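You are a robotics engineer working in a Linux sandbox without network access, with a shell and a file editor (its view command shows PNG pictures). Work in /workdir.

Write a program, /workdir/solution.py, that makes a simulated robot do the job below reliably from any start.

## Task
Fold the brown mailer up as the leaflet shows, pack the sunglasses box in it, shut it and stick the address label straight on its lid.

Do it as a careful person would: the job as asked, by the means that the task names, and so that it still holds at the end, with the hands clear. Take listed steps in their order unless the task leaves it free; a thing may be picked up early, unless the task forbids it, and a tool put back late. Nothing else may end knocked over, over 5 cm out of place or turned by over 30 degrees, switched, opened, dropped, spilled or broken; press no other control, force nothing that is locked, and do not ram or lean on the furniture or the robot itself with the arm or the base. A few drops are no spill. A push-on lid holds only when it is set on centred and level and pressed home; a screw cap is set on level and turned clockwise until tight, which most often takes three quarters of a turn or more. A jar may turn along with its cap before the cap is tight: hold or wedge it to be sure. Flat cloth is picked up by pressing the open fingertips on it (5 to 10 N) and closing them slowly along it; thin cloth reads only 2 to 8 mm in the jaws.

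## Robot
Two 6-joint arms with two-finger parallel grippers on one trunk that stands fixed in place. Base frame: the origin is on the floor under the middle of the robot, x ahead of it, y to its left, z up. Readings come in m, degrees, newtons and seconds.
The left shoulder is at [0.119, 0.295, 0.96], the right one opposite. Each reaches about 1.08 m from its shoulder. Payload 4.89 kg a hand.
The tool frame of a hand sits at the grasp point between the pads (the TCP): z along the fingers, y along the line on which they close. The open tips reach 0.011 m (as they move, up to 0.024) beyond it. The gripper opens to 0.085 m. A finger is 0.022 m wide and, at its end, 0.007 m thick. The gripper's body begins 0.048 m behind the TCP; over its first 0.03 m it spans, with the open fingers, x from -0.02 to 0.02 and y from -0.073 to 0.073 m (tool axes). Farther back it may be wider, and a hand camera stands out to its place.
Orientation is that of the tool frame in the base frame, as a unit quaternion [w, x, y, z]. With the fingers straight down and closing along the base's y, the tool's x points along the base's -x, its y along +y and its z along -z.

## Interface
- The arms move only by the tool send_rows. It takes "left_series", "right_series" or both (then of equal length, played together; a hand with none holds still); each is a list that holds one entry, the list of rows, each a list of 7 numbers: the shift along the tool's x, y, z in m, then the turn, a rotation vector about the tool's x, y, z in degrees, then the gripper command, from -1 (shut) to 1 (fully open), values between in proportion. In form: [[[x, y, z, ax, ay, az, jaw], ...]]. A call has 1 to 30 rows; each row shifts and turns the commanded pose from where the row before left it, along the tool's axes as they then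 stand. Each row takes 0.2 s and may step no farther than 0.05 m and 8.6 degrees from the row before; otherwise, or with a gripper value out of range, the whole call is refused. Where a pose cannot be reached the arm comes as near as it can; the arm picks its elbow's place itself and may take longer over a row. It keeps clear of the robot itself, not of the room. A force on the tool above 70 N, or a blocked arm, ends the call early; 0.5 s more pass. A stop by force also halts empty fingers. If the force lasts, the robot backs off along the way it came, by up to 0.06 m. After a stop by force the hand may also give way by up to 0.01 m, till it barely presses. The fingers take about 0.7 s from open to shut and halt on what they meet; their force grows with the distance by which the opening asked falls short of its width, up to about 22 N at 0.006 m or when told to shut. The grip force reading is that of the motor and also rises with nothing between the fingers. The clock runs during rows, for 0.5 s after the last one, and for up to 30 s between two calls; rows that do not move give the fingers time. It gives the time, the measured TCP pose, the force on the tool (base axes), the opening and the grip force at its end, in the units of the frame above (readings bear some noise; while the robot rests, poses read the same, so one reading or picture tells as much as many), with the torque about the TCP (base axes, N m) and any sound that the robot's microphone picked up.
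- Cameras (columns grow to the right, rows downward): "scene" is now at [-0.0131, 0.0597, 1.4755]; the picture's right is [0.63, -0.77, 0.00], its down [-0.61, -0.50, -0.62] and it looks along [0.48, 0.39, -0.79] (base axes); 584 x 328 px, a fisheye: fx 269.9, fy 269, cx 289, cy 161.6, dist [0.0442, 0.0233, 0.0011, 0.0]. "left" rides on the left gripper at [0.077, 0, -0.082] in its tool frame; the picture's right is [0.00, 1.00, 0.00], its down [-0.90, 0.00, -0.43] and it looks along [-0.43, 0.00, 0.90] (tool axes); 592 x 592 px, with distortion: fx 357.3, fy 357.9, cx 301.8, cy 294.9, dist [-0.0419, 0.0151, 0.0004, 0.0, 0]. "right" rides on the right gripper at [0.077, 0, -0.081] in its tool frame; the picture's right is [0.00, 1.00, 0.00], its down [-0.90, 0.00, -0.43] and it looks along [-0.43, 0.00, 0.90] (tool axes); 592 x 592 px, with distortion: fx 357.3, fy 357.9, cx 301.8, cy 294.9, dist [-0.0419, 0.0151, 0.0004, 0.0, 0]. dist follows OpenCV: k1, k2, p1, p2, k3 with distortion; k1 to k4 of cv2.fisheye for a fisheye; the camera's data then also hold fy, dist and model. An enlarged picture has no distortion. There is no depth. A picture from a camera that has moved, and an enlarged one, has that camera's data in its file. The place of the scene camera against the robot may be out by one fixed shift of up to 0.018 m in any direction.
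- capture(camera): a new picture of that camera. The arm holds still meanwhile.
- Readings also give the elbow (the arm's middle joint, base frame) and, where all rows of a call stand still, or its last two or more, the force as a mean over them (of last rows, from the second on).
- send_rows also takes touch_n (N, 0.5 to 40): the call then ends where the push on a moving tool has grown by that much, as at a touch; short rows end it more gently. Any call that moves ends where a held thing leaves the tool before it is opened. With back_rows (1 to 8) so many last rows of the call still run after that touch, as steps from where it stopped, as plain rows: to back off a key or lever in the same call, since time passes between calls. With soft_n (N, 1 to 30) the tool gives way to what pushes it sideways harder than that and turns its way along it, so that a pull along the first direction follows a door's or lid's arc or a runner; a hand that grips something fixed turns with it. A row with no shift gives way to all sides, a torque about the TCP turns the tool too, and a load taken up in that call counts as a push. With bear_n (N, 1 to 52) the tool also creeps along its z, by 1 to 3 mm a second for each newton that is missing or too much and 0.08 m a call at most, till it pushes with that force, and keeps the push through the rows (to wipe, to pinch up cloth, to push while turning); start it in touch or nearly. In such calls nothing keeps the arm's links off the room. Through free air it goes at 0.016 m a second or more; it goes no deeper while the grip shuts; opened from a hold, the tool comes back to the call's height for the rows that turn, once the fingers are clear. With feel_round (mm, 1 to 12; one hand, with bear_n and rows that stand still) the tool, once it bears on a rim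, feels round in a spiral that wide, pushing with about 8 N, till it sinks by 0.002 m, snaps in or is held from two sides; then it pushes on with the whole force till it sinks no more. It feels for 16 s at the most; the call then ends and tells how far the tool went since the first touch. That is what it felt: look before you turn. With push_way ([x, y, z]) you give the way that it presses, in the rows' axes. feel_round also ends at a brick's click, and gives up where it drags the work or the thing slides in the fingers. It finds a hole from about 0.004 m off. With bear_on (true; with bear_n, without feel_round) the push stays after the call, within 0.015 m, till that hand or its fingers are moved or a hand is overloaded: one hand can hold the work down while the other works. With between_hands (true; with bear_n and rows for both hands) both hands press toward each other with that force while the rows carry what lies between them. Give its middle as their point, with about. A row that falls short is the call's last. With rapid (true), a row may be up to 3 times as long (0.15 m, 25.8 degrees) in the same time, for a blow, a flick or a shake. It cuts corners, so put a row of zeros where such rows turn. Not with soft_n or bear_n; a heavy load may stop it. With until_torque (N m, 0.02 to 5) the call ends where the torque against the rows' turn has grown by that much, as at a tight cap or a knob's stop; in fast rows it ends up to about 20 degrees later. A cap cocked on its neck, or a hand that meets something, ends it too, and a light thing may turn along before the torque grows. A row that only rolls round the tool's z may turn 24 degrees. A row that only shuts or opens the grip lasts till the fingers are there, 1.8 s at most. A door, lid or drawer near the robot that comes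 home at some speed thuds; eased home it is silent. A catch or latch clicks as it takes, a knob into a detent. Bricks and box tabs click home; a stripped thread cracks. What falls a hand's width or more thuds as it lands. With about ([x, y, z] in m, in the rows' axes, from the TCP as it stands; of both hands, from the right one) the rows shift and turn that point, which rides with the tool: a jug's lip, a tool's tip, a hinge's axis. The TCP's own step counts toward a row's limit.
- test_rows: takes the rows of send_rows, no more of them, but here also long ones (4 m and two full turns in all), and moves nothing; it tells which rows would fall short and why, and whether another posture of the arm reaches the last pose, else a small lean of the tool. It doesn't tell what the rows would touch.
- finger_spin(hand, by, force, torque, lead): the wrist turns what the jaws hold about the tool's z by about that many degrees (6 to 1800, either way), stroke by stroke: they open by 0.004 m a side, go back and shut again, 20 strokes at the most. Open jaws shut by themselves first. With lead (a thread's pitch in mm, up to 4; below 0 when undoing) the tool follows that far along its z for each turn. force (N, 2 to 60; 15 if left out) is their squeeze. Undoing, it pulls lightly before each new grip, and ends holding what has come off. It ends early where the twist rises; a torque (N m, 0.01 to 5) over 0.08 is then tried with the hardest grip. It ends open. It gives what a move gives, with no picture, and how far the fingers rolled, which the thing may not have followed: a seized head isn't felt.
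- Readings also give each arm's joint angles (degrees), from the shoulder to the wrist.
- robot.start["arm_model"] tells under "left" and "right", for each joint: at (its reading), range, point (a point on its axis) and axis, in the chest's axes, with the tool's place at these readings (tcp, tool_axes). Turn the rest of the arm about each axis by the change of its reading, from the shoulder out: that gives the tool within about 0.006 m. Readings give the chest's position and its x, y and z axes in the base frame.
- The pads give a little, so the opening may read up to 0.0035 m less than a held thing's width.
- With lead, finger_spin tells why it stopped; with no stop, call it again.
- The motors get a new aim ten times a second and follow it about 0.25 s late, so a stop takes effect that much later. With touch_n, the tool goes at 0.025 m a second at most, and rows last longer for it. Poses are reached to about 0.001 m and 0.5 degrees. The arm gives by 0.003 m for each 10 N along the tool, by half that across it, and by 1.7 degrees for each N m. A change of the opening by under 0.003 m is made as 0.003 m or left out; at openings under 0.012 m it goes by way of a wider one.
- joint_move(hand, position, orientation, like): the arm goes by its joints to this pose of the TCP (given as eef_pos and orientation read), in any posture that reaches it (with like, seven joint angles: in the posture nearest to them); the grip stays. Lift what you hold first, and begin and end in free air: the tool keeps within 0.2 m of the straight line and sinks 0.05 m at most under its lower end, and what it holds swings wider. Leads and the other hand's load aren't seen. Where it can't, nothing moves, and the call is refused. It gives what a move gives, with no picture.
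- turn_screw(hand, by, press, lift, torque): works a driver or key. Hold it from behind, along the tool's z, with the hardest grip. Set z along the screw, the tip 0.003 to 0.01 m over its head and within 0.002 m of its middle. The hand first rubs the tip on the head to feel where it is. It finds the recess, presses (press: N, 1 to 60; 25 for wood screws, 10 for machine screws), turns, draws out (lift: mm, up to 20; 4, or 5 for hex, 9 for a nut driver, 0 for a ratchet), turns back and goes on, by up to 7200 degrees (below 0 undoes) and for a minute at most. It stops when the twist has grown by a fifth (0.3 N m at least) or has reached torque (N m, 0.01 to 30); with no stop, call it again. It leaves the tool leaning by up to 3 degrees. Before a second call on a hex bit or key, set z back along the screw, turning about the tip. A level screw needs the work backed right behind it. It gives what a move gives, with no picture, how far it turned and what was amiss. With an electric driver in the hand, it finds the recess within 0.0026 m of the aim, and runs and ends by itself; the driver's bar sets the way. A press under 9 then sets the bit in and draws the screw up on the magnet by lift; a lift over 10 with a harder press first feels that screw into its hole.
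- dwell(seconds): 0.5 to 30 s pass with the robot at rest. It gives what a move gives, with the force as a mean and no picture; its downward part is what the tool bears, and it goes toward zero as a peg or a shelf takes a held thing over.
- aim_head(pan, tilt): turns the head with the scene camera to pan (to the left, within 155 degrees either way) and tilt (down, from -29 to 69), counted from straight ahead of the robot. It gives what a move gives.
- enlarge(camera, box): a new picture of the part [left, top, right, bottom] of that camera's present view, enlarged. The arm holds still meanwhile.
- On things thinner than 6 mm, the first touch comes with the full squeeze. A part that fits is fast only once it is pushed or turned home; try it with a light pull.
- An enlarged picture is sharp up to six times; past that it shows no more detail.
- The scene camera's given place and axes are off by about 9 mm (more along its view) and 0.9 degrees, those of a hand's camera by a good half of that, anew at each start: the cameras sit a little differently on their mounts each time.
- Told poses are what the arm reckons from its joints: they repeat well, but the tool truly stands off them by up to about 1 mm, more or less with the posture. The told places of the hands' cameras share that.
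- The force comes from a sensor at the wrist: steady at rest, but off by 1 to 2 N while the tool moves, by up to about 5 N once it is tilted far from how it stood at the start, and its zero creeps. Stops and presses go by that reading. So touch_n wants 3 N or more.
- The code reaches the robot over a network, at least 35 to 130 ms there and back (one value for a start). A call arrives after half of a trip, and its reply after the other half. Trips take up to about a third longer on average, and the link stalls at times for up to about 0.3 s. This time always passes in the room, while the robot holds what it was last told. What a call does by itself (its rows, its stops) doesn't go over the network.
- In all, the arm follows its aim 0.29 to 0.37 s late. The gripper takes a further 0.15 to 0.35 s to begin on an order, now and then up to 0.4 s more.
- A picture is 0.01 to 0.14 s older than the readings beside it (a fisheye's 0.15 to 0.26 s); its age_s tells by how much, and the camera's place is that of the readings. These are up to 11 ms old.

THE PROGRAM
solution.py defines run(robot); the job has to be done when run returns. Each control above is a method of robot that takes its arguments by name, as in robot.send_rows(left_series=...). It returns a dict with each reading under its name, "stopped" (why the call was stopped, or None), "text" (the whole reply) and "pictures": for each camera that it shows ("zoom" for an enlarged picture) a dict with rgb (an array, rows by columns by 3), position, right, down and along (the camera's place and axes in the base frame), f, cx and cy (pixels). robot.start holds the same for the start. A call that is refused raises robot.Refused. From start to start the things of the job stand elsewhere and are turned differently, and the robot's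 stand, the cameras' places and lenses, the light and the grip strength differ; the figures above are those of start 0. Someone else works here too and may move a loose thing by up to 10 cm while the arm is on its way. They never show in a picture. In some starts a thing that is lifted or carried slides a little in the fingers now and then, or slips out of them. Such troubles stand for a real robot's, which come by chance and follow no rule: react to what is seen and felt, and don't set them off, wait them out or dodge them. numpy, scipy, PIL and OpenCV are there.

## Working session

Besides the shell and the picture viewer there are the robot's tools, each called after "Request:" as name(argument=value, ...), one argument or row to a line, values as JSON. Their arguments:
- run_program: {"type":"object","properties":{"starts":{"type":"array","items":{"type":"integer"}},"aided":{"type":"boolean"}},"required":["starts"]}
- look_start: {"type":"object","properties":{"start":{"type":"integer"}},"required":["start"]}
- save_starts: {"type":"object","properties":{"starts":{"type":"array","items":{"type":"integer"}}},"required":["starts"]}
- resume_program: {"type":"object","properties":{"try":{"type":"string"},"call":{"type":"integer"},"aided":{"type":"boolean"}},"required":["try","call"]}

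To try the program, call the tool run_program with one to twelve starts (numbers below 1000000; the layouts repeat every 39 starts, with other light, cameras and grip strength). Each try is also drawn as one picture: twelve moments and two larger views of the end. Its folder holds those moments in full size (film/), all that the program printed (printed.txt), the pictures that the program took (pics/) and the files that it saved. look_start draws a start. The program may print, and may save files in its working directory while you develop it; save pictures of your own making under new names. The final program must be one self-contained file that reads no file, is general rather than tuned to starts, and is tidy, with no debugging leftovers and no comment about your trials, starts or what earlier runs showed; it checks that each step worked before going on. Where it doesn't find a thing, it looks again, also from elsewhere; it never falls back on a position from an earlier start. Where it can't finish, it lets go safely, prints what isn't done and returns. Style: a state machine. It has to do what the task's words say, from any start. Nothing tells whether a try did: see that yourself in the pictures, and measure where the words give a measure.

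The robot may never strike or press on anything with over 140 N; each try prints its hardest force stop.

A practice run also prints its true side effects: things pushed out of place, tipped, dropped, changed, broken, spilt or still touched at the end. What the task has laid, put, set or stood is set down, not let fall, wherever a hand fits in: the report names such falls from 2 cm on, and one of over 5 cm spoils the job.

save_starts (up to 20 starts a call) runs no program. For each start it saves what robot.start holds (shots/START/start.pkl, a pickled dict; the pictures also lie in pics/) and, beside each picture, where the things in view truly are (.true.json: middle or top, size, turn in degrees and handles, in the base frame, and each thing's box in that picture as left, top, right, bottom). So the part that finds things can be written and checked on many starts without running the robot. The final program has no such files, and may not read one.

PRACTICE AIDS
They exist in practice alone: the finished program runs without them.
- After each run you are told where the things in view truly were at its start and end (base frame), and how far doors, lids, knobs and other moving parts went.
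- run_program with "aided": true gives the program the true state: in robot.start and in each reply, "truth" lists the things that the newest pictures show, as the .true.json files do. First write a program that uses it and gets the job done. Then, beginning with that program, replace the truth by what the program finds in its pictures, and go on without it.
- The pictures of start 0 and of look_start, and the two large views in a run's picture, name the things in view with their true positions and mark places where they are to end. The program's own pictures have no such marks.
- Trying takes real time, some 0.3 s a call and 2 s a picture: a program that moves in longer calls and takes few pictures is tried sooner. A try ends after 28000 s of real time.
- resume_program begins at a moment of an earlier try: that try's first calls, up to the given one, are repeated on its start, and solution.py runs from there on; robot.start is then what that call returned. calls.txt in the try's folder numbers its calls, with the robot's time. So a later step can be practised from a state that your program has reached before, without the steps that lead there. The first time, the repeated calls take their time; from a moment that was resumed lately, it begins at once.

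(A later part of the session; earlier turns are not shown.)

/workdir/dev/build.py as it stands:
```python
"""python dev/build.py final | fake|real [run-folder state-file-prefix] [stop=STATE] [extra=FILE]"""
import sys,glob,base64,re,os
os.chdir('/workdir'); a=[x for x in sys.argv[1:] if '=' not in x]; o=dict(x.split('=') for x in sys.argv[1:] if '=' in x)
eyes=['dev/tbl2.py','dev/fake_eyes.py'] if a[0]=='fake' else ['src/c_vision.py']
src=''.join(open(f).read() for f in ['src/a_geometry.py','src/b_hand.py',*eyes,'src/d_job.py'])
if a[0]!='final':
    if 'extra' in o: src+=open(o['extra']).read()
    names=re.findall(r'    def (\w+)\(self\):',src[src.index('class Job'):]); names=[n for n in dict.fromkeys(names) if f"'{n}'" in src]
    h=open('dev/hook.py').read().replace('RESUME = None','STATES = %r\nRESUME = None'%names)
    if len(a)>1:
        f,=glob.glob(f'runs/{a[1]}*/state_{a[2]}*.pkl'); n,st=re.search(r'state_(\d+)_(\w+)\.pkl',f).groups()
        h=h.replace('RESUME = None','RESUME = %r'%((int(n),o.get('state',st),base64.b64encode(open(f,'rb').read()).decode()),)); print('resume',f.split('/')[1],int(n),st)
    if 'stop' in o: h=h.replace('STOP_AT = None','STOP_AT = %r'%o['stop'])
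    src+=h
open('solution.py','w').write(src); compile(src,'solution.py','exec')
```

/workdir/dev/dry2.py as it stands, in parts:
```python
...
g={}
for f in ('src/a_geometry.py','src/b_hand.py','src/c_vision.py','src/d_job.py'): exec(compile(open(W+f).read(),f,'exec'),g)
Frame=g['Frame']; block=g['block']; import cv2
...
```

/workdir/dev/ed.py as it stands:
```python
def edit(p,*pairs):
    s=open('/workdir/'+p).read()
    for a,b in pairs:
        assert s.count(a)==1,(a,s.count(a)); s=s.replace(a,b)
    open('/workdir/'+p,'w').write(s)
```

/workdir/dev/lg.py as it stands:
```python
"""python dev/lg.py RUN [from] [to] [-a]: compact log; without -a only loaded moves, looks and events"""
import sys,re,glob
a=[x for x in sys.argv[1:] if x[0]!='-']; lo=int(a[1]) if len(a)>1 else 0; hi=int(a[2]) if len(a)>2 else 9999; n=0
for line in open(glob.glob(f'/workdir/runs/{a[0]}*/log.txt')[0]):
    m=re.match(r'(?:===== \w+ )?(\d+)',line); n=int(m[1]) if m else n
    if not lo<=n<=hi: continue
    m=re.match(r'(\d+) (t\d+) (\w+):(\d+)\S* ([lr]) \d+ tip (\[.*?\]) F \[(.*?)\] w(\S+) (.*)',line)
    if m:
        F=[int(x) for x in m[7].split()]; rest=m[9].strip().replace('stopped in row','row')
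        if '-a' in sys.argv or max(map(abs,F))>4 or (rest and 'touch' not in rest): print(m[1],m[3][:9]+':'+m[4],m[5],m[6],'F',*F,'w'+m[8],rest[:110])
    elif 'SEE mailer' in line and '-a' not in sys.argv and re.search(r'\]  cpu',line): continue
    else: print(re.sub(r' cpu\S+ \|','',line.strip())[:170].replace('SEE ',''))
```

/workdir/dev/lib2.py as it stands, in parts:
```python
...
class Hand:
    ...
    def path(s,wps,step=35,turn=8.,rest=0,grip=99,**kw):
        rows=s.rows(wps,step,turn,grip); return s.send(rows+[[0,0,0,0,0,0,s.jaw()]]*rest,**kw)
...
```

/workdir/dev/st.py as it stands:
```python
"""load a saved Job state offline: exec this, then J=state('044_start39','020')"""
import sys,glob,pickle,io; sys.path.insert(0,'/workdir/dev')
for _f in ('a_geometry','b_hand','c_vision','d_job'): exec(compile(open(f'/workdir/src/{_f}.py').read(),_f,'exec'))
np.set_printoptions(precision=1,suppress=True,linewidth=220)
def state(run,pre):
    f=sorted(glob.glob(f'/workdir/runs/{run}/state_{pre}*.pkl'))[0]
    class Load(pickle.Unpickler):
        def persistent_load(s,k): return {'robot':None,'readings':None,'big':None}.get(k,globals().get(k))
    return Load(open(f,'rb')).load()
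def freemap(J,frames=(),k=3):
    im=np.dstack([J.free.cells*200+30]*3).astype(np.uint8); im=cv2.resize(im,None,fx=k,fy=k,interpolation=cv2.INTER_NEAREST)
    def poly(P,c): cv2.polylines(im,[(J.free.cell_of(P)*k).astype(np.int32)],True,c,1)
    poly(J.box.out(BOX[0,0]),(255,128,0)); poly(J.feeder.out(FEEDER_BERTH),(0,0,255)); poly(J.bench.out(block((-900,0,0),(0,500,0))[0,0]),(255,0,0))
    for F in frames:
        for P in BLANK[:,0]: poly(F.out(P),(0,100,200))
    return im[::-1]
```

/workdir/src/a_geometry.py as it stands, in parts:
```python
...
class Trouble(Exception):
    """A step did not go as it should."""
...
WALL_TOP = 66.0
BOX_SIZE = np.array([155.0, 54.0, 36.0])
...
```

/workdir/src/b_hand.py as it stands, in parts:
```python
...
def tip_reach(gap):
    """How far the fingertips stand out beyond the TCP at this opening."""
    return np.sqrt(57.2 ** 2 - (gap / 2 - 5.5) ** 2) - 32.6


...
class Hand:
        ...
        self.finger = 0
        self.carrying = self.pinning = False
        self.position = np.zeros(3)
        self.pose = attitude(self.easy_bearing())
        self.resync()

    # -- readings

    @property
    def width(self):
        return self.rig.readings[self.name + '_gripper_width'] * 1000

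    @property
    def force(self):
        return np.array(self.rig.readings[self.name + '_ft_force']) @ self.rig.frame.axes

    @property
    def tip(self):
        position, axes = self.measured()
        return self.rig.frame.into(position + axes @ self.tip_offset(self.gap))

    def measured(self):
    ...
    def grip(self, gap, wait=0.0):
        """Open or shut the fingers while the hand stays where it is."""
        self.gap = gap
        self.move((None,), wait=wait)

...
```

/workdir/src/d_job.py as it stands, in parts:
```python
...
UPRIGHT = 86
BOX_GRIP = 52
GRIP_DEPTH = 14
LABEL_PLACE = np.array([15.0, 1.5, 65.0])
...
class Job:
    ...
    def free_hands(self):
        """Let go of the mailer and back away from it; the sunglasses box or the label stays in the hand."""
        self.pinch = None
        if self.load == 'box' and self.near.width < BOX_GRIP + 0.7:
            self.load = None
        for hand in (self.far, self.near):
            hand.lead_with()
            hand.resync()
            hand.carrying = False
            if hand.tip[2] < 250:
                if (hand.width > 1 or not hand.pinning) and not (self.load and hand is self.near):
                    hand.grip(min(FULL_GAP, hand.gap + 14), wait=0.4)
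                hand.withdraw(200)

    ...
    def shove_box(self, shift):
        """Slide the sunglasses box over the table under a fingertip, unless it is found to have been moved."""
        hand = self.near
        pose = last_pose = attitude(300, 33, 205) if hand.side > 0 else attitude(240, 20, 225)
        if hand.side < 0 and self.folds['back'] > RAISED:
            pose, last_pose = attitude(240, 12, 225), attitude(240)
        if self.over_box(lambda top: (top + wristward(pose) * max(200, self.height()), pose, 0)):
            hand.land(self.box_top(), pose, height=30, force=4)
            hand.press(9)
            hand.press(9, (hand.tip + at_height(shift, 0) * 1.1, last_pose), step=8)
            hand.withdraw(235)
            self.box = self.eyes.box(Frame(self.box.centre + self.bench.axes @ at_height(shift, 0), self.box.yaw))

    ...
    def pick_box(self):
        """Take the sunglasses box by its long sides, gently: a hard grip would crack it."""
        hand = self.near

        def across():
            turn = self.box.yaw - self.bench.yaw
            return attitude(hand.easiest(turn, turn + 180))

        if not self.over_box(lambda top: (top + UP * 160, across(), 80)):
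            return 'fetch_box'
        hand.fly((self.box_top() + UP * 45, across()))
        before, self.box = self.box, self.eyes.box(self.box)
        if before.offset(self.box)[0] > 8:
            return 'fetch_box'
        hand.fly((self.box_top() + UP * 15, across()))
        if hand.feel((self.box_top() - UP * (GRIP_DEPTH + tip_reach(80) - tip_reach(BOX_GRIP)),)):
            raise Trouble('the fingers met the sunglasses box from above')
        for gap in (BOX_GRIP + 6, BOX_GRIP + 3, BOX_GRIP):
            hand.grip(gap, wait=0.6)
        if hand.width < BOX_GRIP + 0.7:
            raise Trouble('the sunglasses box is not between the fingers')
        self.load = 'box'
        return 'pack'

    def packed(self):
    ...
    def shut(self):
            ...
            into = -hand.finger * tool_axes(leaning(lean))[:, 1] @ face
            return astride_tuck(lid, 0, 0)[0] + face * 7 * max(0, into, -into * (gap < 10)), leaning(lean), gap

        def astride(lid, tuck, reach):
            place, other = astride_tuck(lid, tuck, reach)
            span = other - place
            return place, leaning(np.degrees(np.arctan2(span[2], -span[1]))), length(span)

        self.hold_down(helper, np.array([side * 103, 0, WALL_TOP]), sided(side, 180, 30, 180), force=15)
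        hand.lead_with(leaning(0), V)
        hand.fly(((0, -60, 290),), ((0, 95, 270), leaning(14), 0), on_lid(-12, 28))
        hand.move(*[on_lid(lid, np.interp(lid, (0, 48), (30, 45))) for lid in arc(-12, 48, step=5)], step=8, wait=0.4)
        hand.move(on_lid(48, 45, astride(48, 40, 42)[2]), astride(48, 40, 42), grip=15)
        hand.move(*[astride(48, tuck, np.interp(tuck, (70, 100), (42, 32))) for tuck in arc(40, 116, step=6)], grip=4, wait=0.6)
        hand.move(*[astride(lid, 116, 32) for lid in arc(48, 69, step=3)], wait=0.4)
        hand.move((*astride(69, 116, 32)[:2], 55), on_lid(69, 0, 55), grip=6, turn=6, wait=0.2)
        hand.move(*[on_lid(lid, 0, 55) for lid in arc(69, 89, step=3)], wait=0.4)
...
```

Request:
resume_program(
  try="051_start81",
  call=32,
)

```text
start 81: the program ran to its end; ended at 254 s after 126 calls; force stops 0; side effects: po goods is still touched; picture: runs/053_start81/film.png
truly, at the start (base frame, m): brown mailer middle [0.691, -0.235, 0.741], turned 24.0 degrees; sunglasses box middle [0.604, -0.515, 0.758], turned -177.0 degrees; brown mailer inside top [0.689, -0.232, 0.743], turned 24.0 degrees; address label middle [0.728, -0.457, 0.815], turned -92.0 degrees; brown mailer tuck flap middle [0.585, 0.008, 0.741], turned to -0.0 degrees (shut 90.0, open 0.0); brown mailer lid middle [0.619, -0.071, 0.741], turned to -0.0 degrees (shut 90.0, open 0.0); brown mailer left lid wing middle [0.517, -0.114, 0.741], turned to 0.0 degrees (shut 90.0, open 0.0); brown mailer left inner wall middle [0.508, -0.315, 0.741], turned to -0.0 degrees (shut 90.0, open 0.0); brown mailer back wall middle [0.654, -0.152, 0.741], turned to -0.0 degrees (shut 90.0, open 0.0); brown mailer right lid wing middle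 [0.72, -0.026, 0.741], turned to 0.0 degrees (shut 90.0, open 0.0); brown mailer left back ear middle [0.544, -0.202, 0.741], turned to 0.0 degrees (shut 90.0, open 0.0); brown mailer left wall top middle [0.539, -0.301, 0.741], turned to -0.0 degrees (shut 90.0, open 0.0); brow pad middle [0.593, 0.143, 0.754], turned -90.0 degrees; ear grip middle [0.663, 0.143, 0.764], turned -90.0 degrees; brown mailer left outer wall middle [0.571, -0.287, 0.741], turned to -0.0 degrees (shut 90.0, open 0.0); brown mailer right back ear middle [0.766, -0.105, 0.741], turned to 0.0 degrees (shut 90.0, open 0.0)
truly, at the end (base frame, m): brown mailer middle [0.694, -0.193, 0.742], turned 20.0 degrees; sunglasses box middle [0.591, -0.374, 0.758], turned -180.0 degrees; brown mailer inside top [0.692, -0.189, 0.743], turned 20.0 degrees; address label middle [0.728, -0.457, 0.815], turned -92.0 degrees; brown mailer left front ear middle [0.61, -0.318, 0.742], turned to -0.0 degrees (shut 90.0, open 0.0); brown mailer left wall top middle [0.538, -0.249, 0.742], turned to 0.0 degrees (shut 90.0, open 0.0); brown mailer left outer wall middle [0.571, -0.237, 0.742], turned to -0.0 degrees (shut 90.0, open 0.0); brown mailer left inner wall middle [0.506, -0.26, 0.742], turned to 0.0 degrees (shut 90.0, open 0.0); brown mailer front wall middle [0.724, -0.278, 0.742], turned to -0.0 degrees (shut 90.0, open 0.0); label feeder middle [0.761, -0.458, 0.777], turned -92.0 degrees; brown mailer left back ear middle [0.549, -0.15, 0.742], turned to 0.0 degrees (shut 90.0, open 0.0); brown mailer back wall middle [0.663, -0.108, 0.741], turned to 0.0 degrees (shut 90.0, open 0.0); brown mailer right front ear middle [0.838, -0.236, 0.742], turned to 0.0 degrees (shut 90.0, open 0.0);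 brown mailer right outer wall middle [0.816, -0.149, 0.741], turned to -0.0 degrees (shut 90.0, open 0.0); brown mailer left lid wing middle [0.529, -0.061, 0.742], turned to 0.0 degrees (shut 90.0, open 0.0); brown mailer right wall top middle [0.849, -0.137, 0.741], turned to 0.0 degrees (shut 90.0, open 0.0)
truly, parts that move: brown mailer tuck flap turns from 90 (shut) to 0 (open) degrees: -0 at the start, -0 to -0 on the way, -0 at the end; brown mailer lid turns from 90 (shut) to 0 (open) degrees: -0 at the start, -0 to -0 on the way, 0 at the end; brown mailer left lid wing turns from 90 (shut) to 0 (open) degrees: 0 at the start, 0 to 0 on the way, 0 at the end; brown mailer left inner wall turns from 90 (shut) to 0 (open) degrees: -0 at the start, -0 to -0 on the way, 0 at the end; brown mailer back wall turns from 90 (shut) to 0 (open) degrees: -0 at the start, -0 to -0 on the way, 0 at the end; brown mailer right lid wing turns from 90 (shut) to 0 (open) degrees: 0 at the start, 0 to 0 on the way, 0 at the end; brown mailer left back ear turns from 90 (shut) to 0 (open) degrees: 0 at the start, 0 to 0 on the way, 0 at the end; brown mailer left wall top turns from 90 (shut) to 0 (open) degrees: -0 at the start, -0 to -0 on the way, 0 at the end
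32 pick_box; 
 53.3/11 53.3/9 53.3/11 53.3/11 53.3/9 53.3/11 53.3/8 53.3/10 53.3/10 53.3/11 53.3/9 53.3/11 53.3/11 53.3/12 53.3/11 53.3/9 53.3/11 53.3/11 53.3/10 53.3/11 53.3/12 53.3/10 53.3/10 53.3/10 53.3/11 53.3/12 53.3/10 53.3/11 53.3/9 53.3/11
```

```bash
cd /workdir && python - <<'E'
import sys; sys.path.insert(0,'dev')
from ed import edit
edit('src/b_hand.py',('''    @property
    def force(self):''','''    @property
    def squeeze(self):
        return self.rig.readings[self.name + '_finger_force']

    @property
    def force(self):'''))
edit('src/d_job.py',
("BOX_GRIP = 52\n","GENTLE_GRIP = 2.5\n"),
("if self.load == 'box' and self.near.width < BOX_GRIP + 0.7:","if self.load == 'box' and self.near.squeeze < GENTLE_GRIP / 2:"),
("        hand = self.near\n\n        def across():","        hand, width = self.near, BOX_SIZE[1]\n\n        def across():"),
('''"""Take the sunglasses box by its long sides, gently: a hard grip would crack it."""''','''"""Take the sunglasses box by its long sides.  The jaws halt at its width first: a knock or a hard grip would crack it."""'''),
("tip_reach(80) - tip_reach(BOX_GRIP))","tip_reach(80) - tip_reach(width))"),
('''        for gap in (BOX_GRIP + 6, BOX_GRIP + 3, BOX_GRIP):
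            hand.grip(gap, wait=0.6)
        if hand.width < BOX_GRIP + 0.7:
            raise Trouble('the sunglasses box is not between the fingers')
        self.load = 'box'
        return 'pack'
''','''        for play in (6, 3, 0, -3, -6):
            hand.grip(width + play, wait=0.6)
            if play < 0 and hand.squeeze > GENTLE_GRIP:
                self.load = 'box'
                return 'pack'
        raise Trouble('the sunglasses box is not between the fingers')
'''),
("np.array([side * 103, 0, WALL_TOP])","np.array([side * 103, 0, WALL_TOP - 5])"))
E
for r in 050_start81 050_start95; do echo $r; grep -E " L=" runs/$r/log.txt | cut -c1-190; done; python dev/lg.py 050_start81 225 250 | cut -c1-150
```

```text
050_start81
4 SEE find_blank [696 -227 24] err 8.0 5.2 -0.5 cpu2.0 | M=[691 -235 1 24] B=[604 -515 18 -177] L=[728 -457 75 -92] tuck=-0 lid=-0 liw=-0 bw=-0 lwt=-0 low=-0
16 t24 sight:1121<seek:1127 r 14 tip [-184 25 448] F [1 0 0] w85.3  M=[-366 194 1 114] B=[-85 108 18 -87] L=[-144 232 75 -2]
84 t121 turn_blank:1247<align:1207 r 7 tip [84 259 1] F [-4 7 0] w0.0  M=[-383 75 2 23] L=[-133 231 75 3] lid=0
050_start95
4 SEE find_blank [752 463 18] err 2.6 -5.3 -0.3 cpu2.0 | M=[748 467 1 18] B=[774 187 18 -34] L=[897 263 75 -70] low=-0 bw=-0 lid=-0
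16 t25 sight:1121<seek:1127 l 16 tip [-195 -85 448] F [1 1 -1] w85.2  M=[-402 263 1 63] B=[-185 84 18 11] L=[-152 225 75 -25]
94 t138 turn_blank:1247<align:1207 l 24 tip [55 269 1] F [-7 9 -1] w0.0  M=[-430 166 1 0] L=[-139 216 75 -17] lwt=0 liw=0
226 mailer [-484 106 42] err 1.6 0.2 0.0 
===== roll_side 226
227 roll_side:1479 l [-190 -12 35] F -1 1 -3 w54.7 lbe=87
228 roll_side:1480 l [-101 -12 49] F -1 0 1 w54.7 M=[-485 105 1 42] liw=24 bw=84 lbe=90 lwt=87 low=90
229 roll_side:1484 l [-100 -12 24] F 1 1 -1 w14.0 M=[-485 104 2 42] liw=101 bw=85 lwt=72 low=89 lfe=90
230 roll_side:1489 l [-96 -12 25] F -5 2 2 w9.4 M=[-484 105 2 42] liw=110 lwt=70 low=90
231 roll_side:1490 l [-96 -12 25] F 0 0 -1 w28.1 M=[-484 104 2 42] liw=109 lwt=69
232 roll_side:1491 l [-95 -12 85] F -1 0 -1 w28.1 M=[-485 104 2 42]
234 mailer [-483 103 42] err 0.9 -2.3 0.1 
237 roll_side:1497 l [-93 -5 68] F 0 -1 18 w0.0 
238 roll_side:1498 l [-96 -13 72] F 0 1 0 w0.0 M=[-485 104 2 42]
240 roll_side:1489 l [-96 -12 21] F -2 0 -1 w9.4 liw=110
241 roll_side:1490 l [-96 -12 22] F -1 0 -1 w28.4 liw=106 lwt=73
242 roll_side:1491 l [-96 -12 82] F -1 0 -2 w28.4 M=[-485 104 1 42]
244 mailer [-482 102 43] err 0.8 -3.5 0.4  M=[-485 104 2 42]
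247 roll_side:1497 l [-93 -5 66] F -2 0 24 w0.0 liw=89 lwt=92
248 roll_side:1498 l [-97 -13 69] F -1 0 -1 w0.0 M=[-485 104 2 42] lwt=90
===== fold_wing 249
```

```bash
cd /workdir && grep -E "PLAN|turn_blank:1247|slide_blank:123[0-9].* M=| L=" runs/050_start95/log.txt | sed -E 's/<align:[0-9]+//; s/ (lid|lwt|liw|bw|low|tuck|fw|r..|l..|.wing)=-?[0-9]+//g' | cut -c1-130 | head -32; echo;  grep -E "PLAN|turn_blank:1247|slide_blank:123[0-9].* M=| L=" runs/050_start81/log.txt | sed -E 's/<align:[0-9]+//; s/ (lid|lwt|liw|bw|low|tuck|fw|r..|l..|.wing)=-?[0-9]+//g' | cut -c1-130 | head -30; cat dev/plan.py
```

```text
4 SEE find_blank [752 463 18] err 2.6 -5.3 -0.3 cpu2.0 | M=[748 467 1 18] B=[774 187 18 -34] L=[897 263 75 -70]
16 t25 sight:1121<seek:1127 l 16 tip [-195 -85 448] F [1 1 -1] w85.2  M=[-402 263 1 63] B=[-185 84 18 11] L=[-152 225 75 -25]
PLAN shove_box [59 0]
PLAN slide_blank [-400 57 0]
40 t64 slide_blank:1230 l 16 tip [-109 -20 2] F [5 2 15] w0.0  M=[-400 162 1 62]
41 t66 slide_blank:1231 l 6 tip [-112 -22 143] F [0 -0 -1] w0.0  M=[-401 162 2 62]
PLAN turn_blank [-10]
50 t75 turn_blank:1247 l 12 tip [-42 267 1] F [-2 -0 3] w0.0  M=[-393 169 2 53]
PLAN slide_blank [-404 48 0]
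62 t93 slide_blank:1230 l 19 tip [-125 -41 3] F [4 3 14] w0.0  M=[-405 49 1 53]
PLAN turn_blank [-24]
72 t107 turn_blank:1247 l 28 tip [38 266 1] F [-2 0 3] w0.0  M=[-384 62 2 29]
PLAN slide_blank [-456 144 0]
84 t125 slide_blank:1230 l 18 tip [-27 166 2] F [1 -6 14] w0.0  M=[-452 146 2 27]
85 t127 slide_blank:1231 l 6 tip [-27 168 144] F [-0 0 -1] w0.0  M=[-452 146 1 27]
PLAN turn_blank [-27]
94 t138 turn_blank:1247 l 24 tip [55 269 1] F [-7 9 -1] w0.0  M=[-430 166 1 0] L=[-139 216 75 -17]
PLAN slide_blank [-464 35 0]
106 t154 slide_blank:1230 l 11 tip [-23 -43 2] F [1 5 14] w0.0  M=[-447 99 1 0]
107 t156 slide_blank:1231 l 6 tip [-24 -46 143] F [0 -0 -1] w0.0  M=[-447 99 2 0]
PLAN slide_blank [-464 35 0]
118 t168 slide_blank:1230 l 11 tip [-22 -40 2] F [1 5 15] w0.0  M=[-464 36 1 1]
PLAN shove_box [-40 0]

4 SEE find_blank [696 -227 24] err 8.0 5.2 -0.5 cpu2.0 | M=[691 -235 1 24] B=[604 -515 18 -177] L=[728 -457 75 -92]
16 t24 sight:1121<seek:1127 r 14 tip [-184 25 448] F [1 0 0] w85.3  M=[-366 194 1 114] B=[-85 108 18 -87] L=[-144 232 75 -2]
PLAN turn_blank [-25]
26 t42 turn_blank:1247 r 22 tip [43 267 2] F [-1 0 -1] w0.0  M=[-373 224 2 91]
PLAN slide_blank [-396 91 0]
38 t58 slide_blank:1230 r 11 tip [-79 52 2] F [6 -1 14] w0.0  M=[-386 158 1 90]
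39 t60 slide_blank:1231 r 6 tip [-83 53 143] F [-0 -0 0] w0.0  M=[-386 157 1 90]
PLAN turn_blank [-35]
48 t72 turn_blank:1247 r 30 tip [46 266 1] F [-2 -0 3] w0.0  M=[-377 183 2 66]
49 t75 turn_blank:1247 r 10 tip [99 253 1] F [-2 1 2] w0.0  M=[-372 193 2 57]
PLAN slide_blank [-395 48 0]
61 t91 slide_blank:1230 r 12 tip [-81 -0 2] F [5 2 15] w0.0  M=[-384 120 1 56]
PLAN slide_blank [-396 47 0]
73 t105 slide_blank:1230 r 12 tip [-81 -1 2] F [5 2 16] w0.0  M=[-398 48 1 56]
74 t107 slide_blank:1231 r 6 tip [-84 -3 143] F [0 -0 0] w0.0  M=[-398 47 1 56]
PLAN turn_blank [-33]
83 t119 turn_blank:1247 r 30 tip [46 269 1] F [-7 11 -0] w0.0  M=[-390 74 2 31]
84 t121 turn_blank:1247 r 7 tip [84 259 1] F [-4 7 0] w0.0  M=[-383 75 2 23] L=[-133 231 75 3]
PLAN turn_blank [-23]
94 t134 turn_blank:1247 r 28 tip [35 267 1] F [-1 1 -0] w0.0  M=[-361 80 2 0]
PLAN slide_blank [-464 35 0]
106 t150 slide_blank:1230 r 18 tip [-127 -16 2] F [5 2 14] w0.0  M=[-469 39 1 -1]
PLAN shove_box [-131 -13]
exec(open('/workdir/dev/st.py').read())
import time; from layouts import layout
J=state('044_start39','020'); B=J.bench; o=np.array([747,-166]); rng=np.random.default_rng(0)
cells=J.free.cells.copy(); cells[:190,110:222]=True
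J.free.cells=cells; goal=B.moved(*OVERHANG_PLACE)
for s in range(39):
    l=layout(s); fr=lambda p:B.moved(*(p[:2]-o),p[2])
    M,X,F=fr(l['M']),fr(l['B']),fr(l['L']); sh=B.out((*(l['bases'][l['fam']=='B']-o),0))
    left=B.into(X.out(BOX[0,0])).min(0)[0]
    if left<BLANK_ROOM-5: X=Frame(X.centre+B.axes@U*(BLANK_ROOM+12-left),X.yaw)
    out=[]; t0=time.time(); oth=[X.out(BOX[0,0]),F.out(FEEDER[0,0])]
    taken=(~cells).astype(np.uint8)
    for c in oth: cv2.fillPoly(taken,[J.free.cell_of(c).astype(np.int32)],1)
    room=(distance_transform_edt(1-taken)-distance_transform_edt(taken))*4
    cl=lambda P:map_coordinates(room,J.free.cell_of(P).T[::-1],order=1,mode='nearest').min()
    c0=cl(M.out(BLANK_POINTS)); worst=wh=99
    for i in range(25):
        d,t=M.offset(goal)
        if d<6 and t<3: break
        t,p=next_move(M,goal,J.free,X,F,sh)
        if t:
            wh=min(wh,cl(M.out(PUSHING_HAND*(np.sign(t),1,1)))); worst=min(worst,*[cl(M.swung(BLANK_PIVOT,a).out(BLANK_POINTS)) for a in arc(0,t,step=3)[1:]])
            M=M.swung(BLANK_PIVOT,t*rng.normal(.97,.04)).moved(*rng.normal(0,abs(t)/8,2)); out.append('%.0f'%t)
        else:
            w=p-M.centre; worst=min(worst,*[cl(M.out(BLANK_POINTS)+w*k) for k in (.25,.5,.75,1)]); M=Frame(p+np.r_[rng.normal(0,1+length(w)/30,2),0],M.yaw+rng.normal(0,.7)); out.append('(%.0f,%.0f)'%tuple(B.into(p)[:2]))
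    if len(out)>3 or worst<0: print(s,len(out),'c0 %.0f worst %.0f hand %.0f'%(c0,worst,wh),' '.join(out),'%.1fs'%(time.time()-t0))
```

```bash
cd /workdir && cat dev/st.py | head -20; python dev/plan.py | cut -c1-150
```

```text
"""load a saved Job state offline: exec this, then J=state('044_start39','020')"""
import sys,glob,pickle,io; sys.path.insert(0,'/workdir/dev')
for _f in ('a_geometry','b_hand','c_vision','d_job'): exec(compile(open(f'/workdir/src/{_f}.py').read(),_f,'exec'))
np.set_printoptions(precision=1,suppress=True,linewidth=220)
def state(run,pre):
    f=sorted(glob.glob(f'/workdir/runs/{run}/state_{pre}*.pkl'))[0]
    class Load(pickle.Unpickler):
        def persistent_load(s,k): return {'robot':None,'readings':None,'big':None}.get(k,globals().get(k))
    return Load(open(f,'rb')).load()
def freemap(J,frames=(),k=3):
    im=np.dstack([J.free.cells*200+30]*3).astype(np.uint8); im=cv2.resize(im,None,fx=k,fy=k,interpolation=cv2.INTER_NEAREST)
    def poly(P,c): cv2.polylines(im,[(J.free.cell_of(P)*k).astype(np.int32)],True,c,1)
    poly(J.box.out(BOX[0,0]),(255,128,0)); poly(J.feeder.out(FEEDER_BERTH),(0,0,255)); poly(J.bench.out(block((-900,0,0),(0,500,0))[0,0]),(255,0,0))
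    for F in frames:
        for P in BLANK[:,0]: poly(F.out(P),(0,100,200))
    return im[::-1]
0 7 c0 -5 worst 9 hand 12 (-478,136) 9 (-460,130) 14 (-434,81) 31 (-464,35) 1.8s
1 4 c0 20 worst -5 hand 5 -29 (-459,71) -28 (-464,35) 0.8s
3 9 c0 33 worst 7 hand 10 -25 (-402,189) -34 -5 (-405,42) (-399,36) -19 -33 (-464,35) 3.7s
9 5 c0 18 worst 3 hand 16 (-469,141) 14 (-442,92) 32 (-464,35) 1.2s
12 8 c0 7 worst -3 hand 9 (-392,81) -34 (-410,46) -15 (-434,39) -34 (-464,35) (-464,35) 2.4s
13 4 c0 5 worst -10 hand 20 (-420,163) -5 -33 (-464,35) 0.8s
15 5 c0 -10 worst 6 hand 13 (-432,172) -5 -32 (-464,35) (-464,35) 0.9s
17 8 c0 -3 worst -4 hand 8 (-393,58) -15 (-410,62) -25 (-464,60) (-469,44) -24 (-464,35) 2.1s
18 4 c0 -7 worst -3 hand 18 (-455,42) (-451,29) -28 (-464,35) 0.7s
19 9 c0 25 worst 5 hand 9 (-394,89) (-390,69) -14 (-411,142) -15 (-446,55) (-444,36) -33 (-464,35) 2.8s
20 3 c0 12 worst -3 hand 84 -14 (-464,35) (-464,35) 0.2s
22 8 c0 18 worst 13 hand 14 (-384,106) -35 (-387,66) -34 (-403,76) -35 -6 (-464,35) 2.9s
23 3 c0 7 worst -3 hand 22 (-455,43) -29 (-464,35) 0.5s
28 4 c0 13 worst 0 hand 16 (-449,78) -31 (-464,35) (-464,35) 0.5s
29 7 c0 -6 worst 1 hand 11 (-397,117) -19 (-418,176) -14 (-457,105) -27 (-464,35) 2.0s
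31 4 c0 -2 worst 0 hand 98 (-447,75) -10 (-464,35) (-464,35) 0.3s
32 2 c0 7 worst -2 hand 71 8 (-464,35) 0.1s
33 1 c0 -3 worst -0 hand 99 (-464,35) 0.0s
36 8 c0 -5 worst 5 hand 4 (-385,70) -34 (-401,108) -14 (-437,60) -5 -33 (-464,35) 2.8s
```

```bash
cd /workdir && python dev/build.py real
```

```text
(no output)
```

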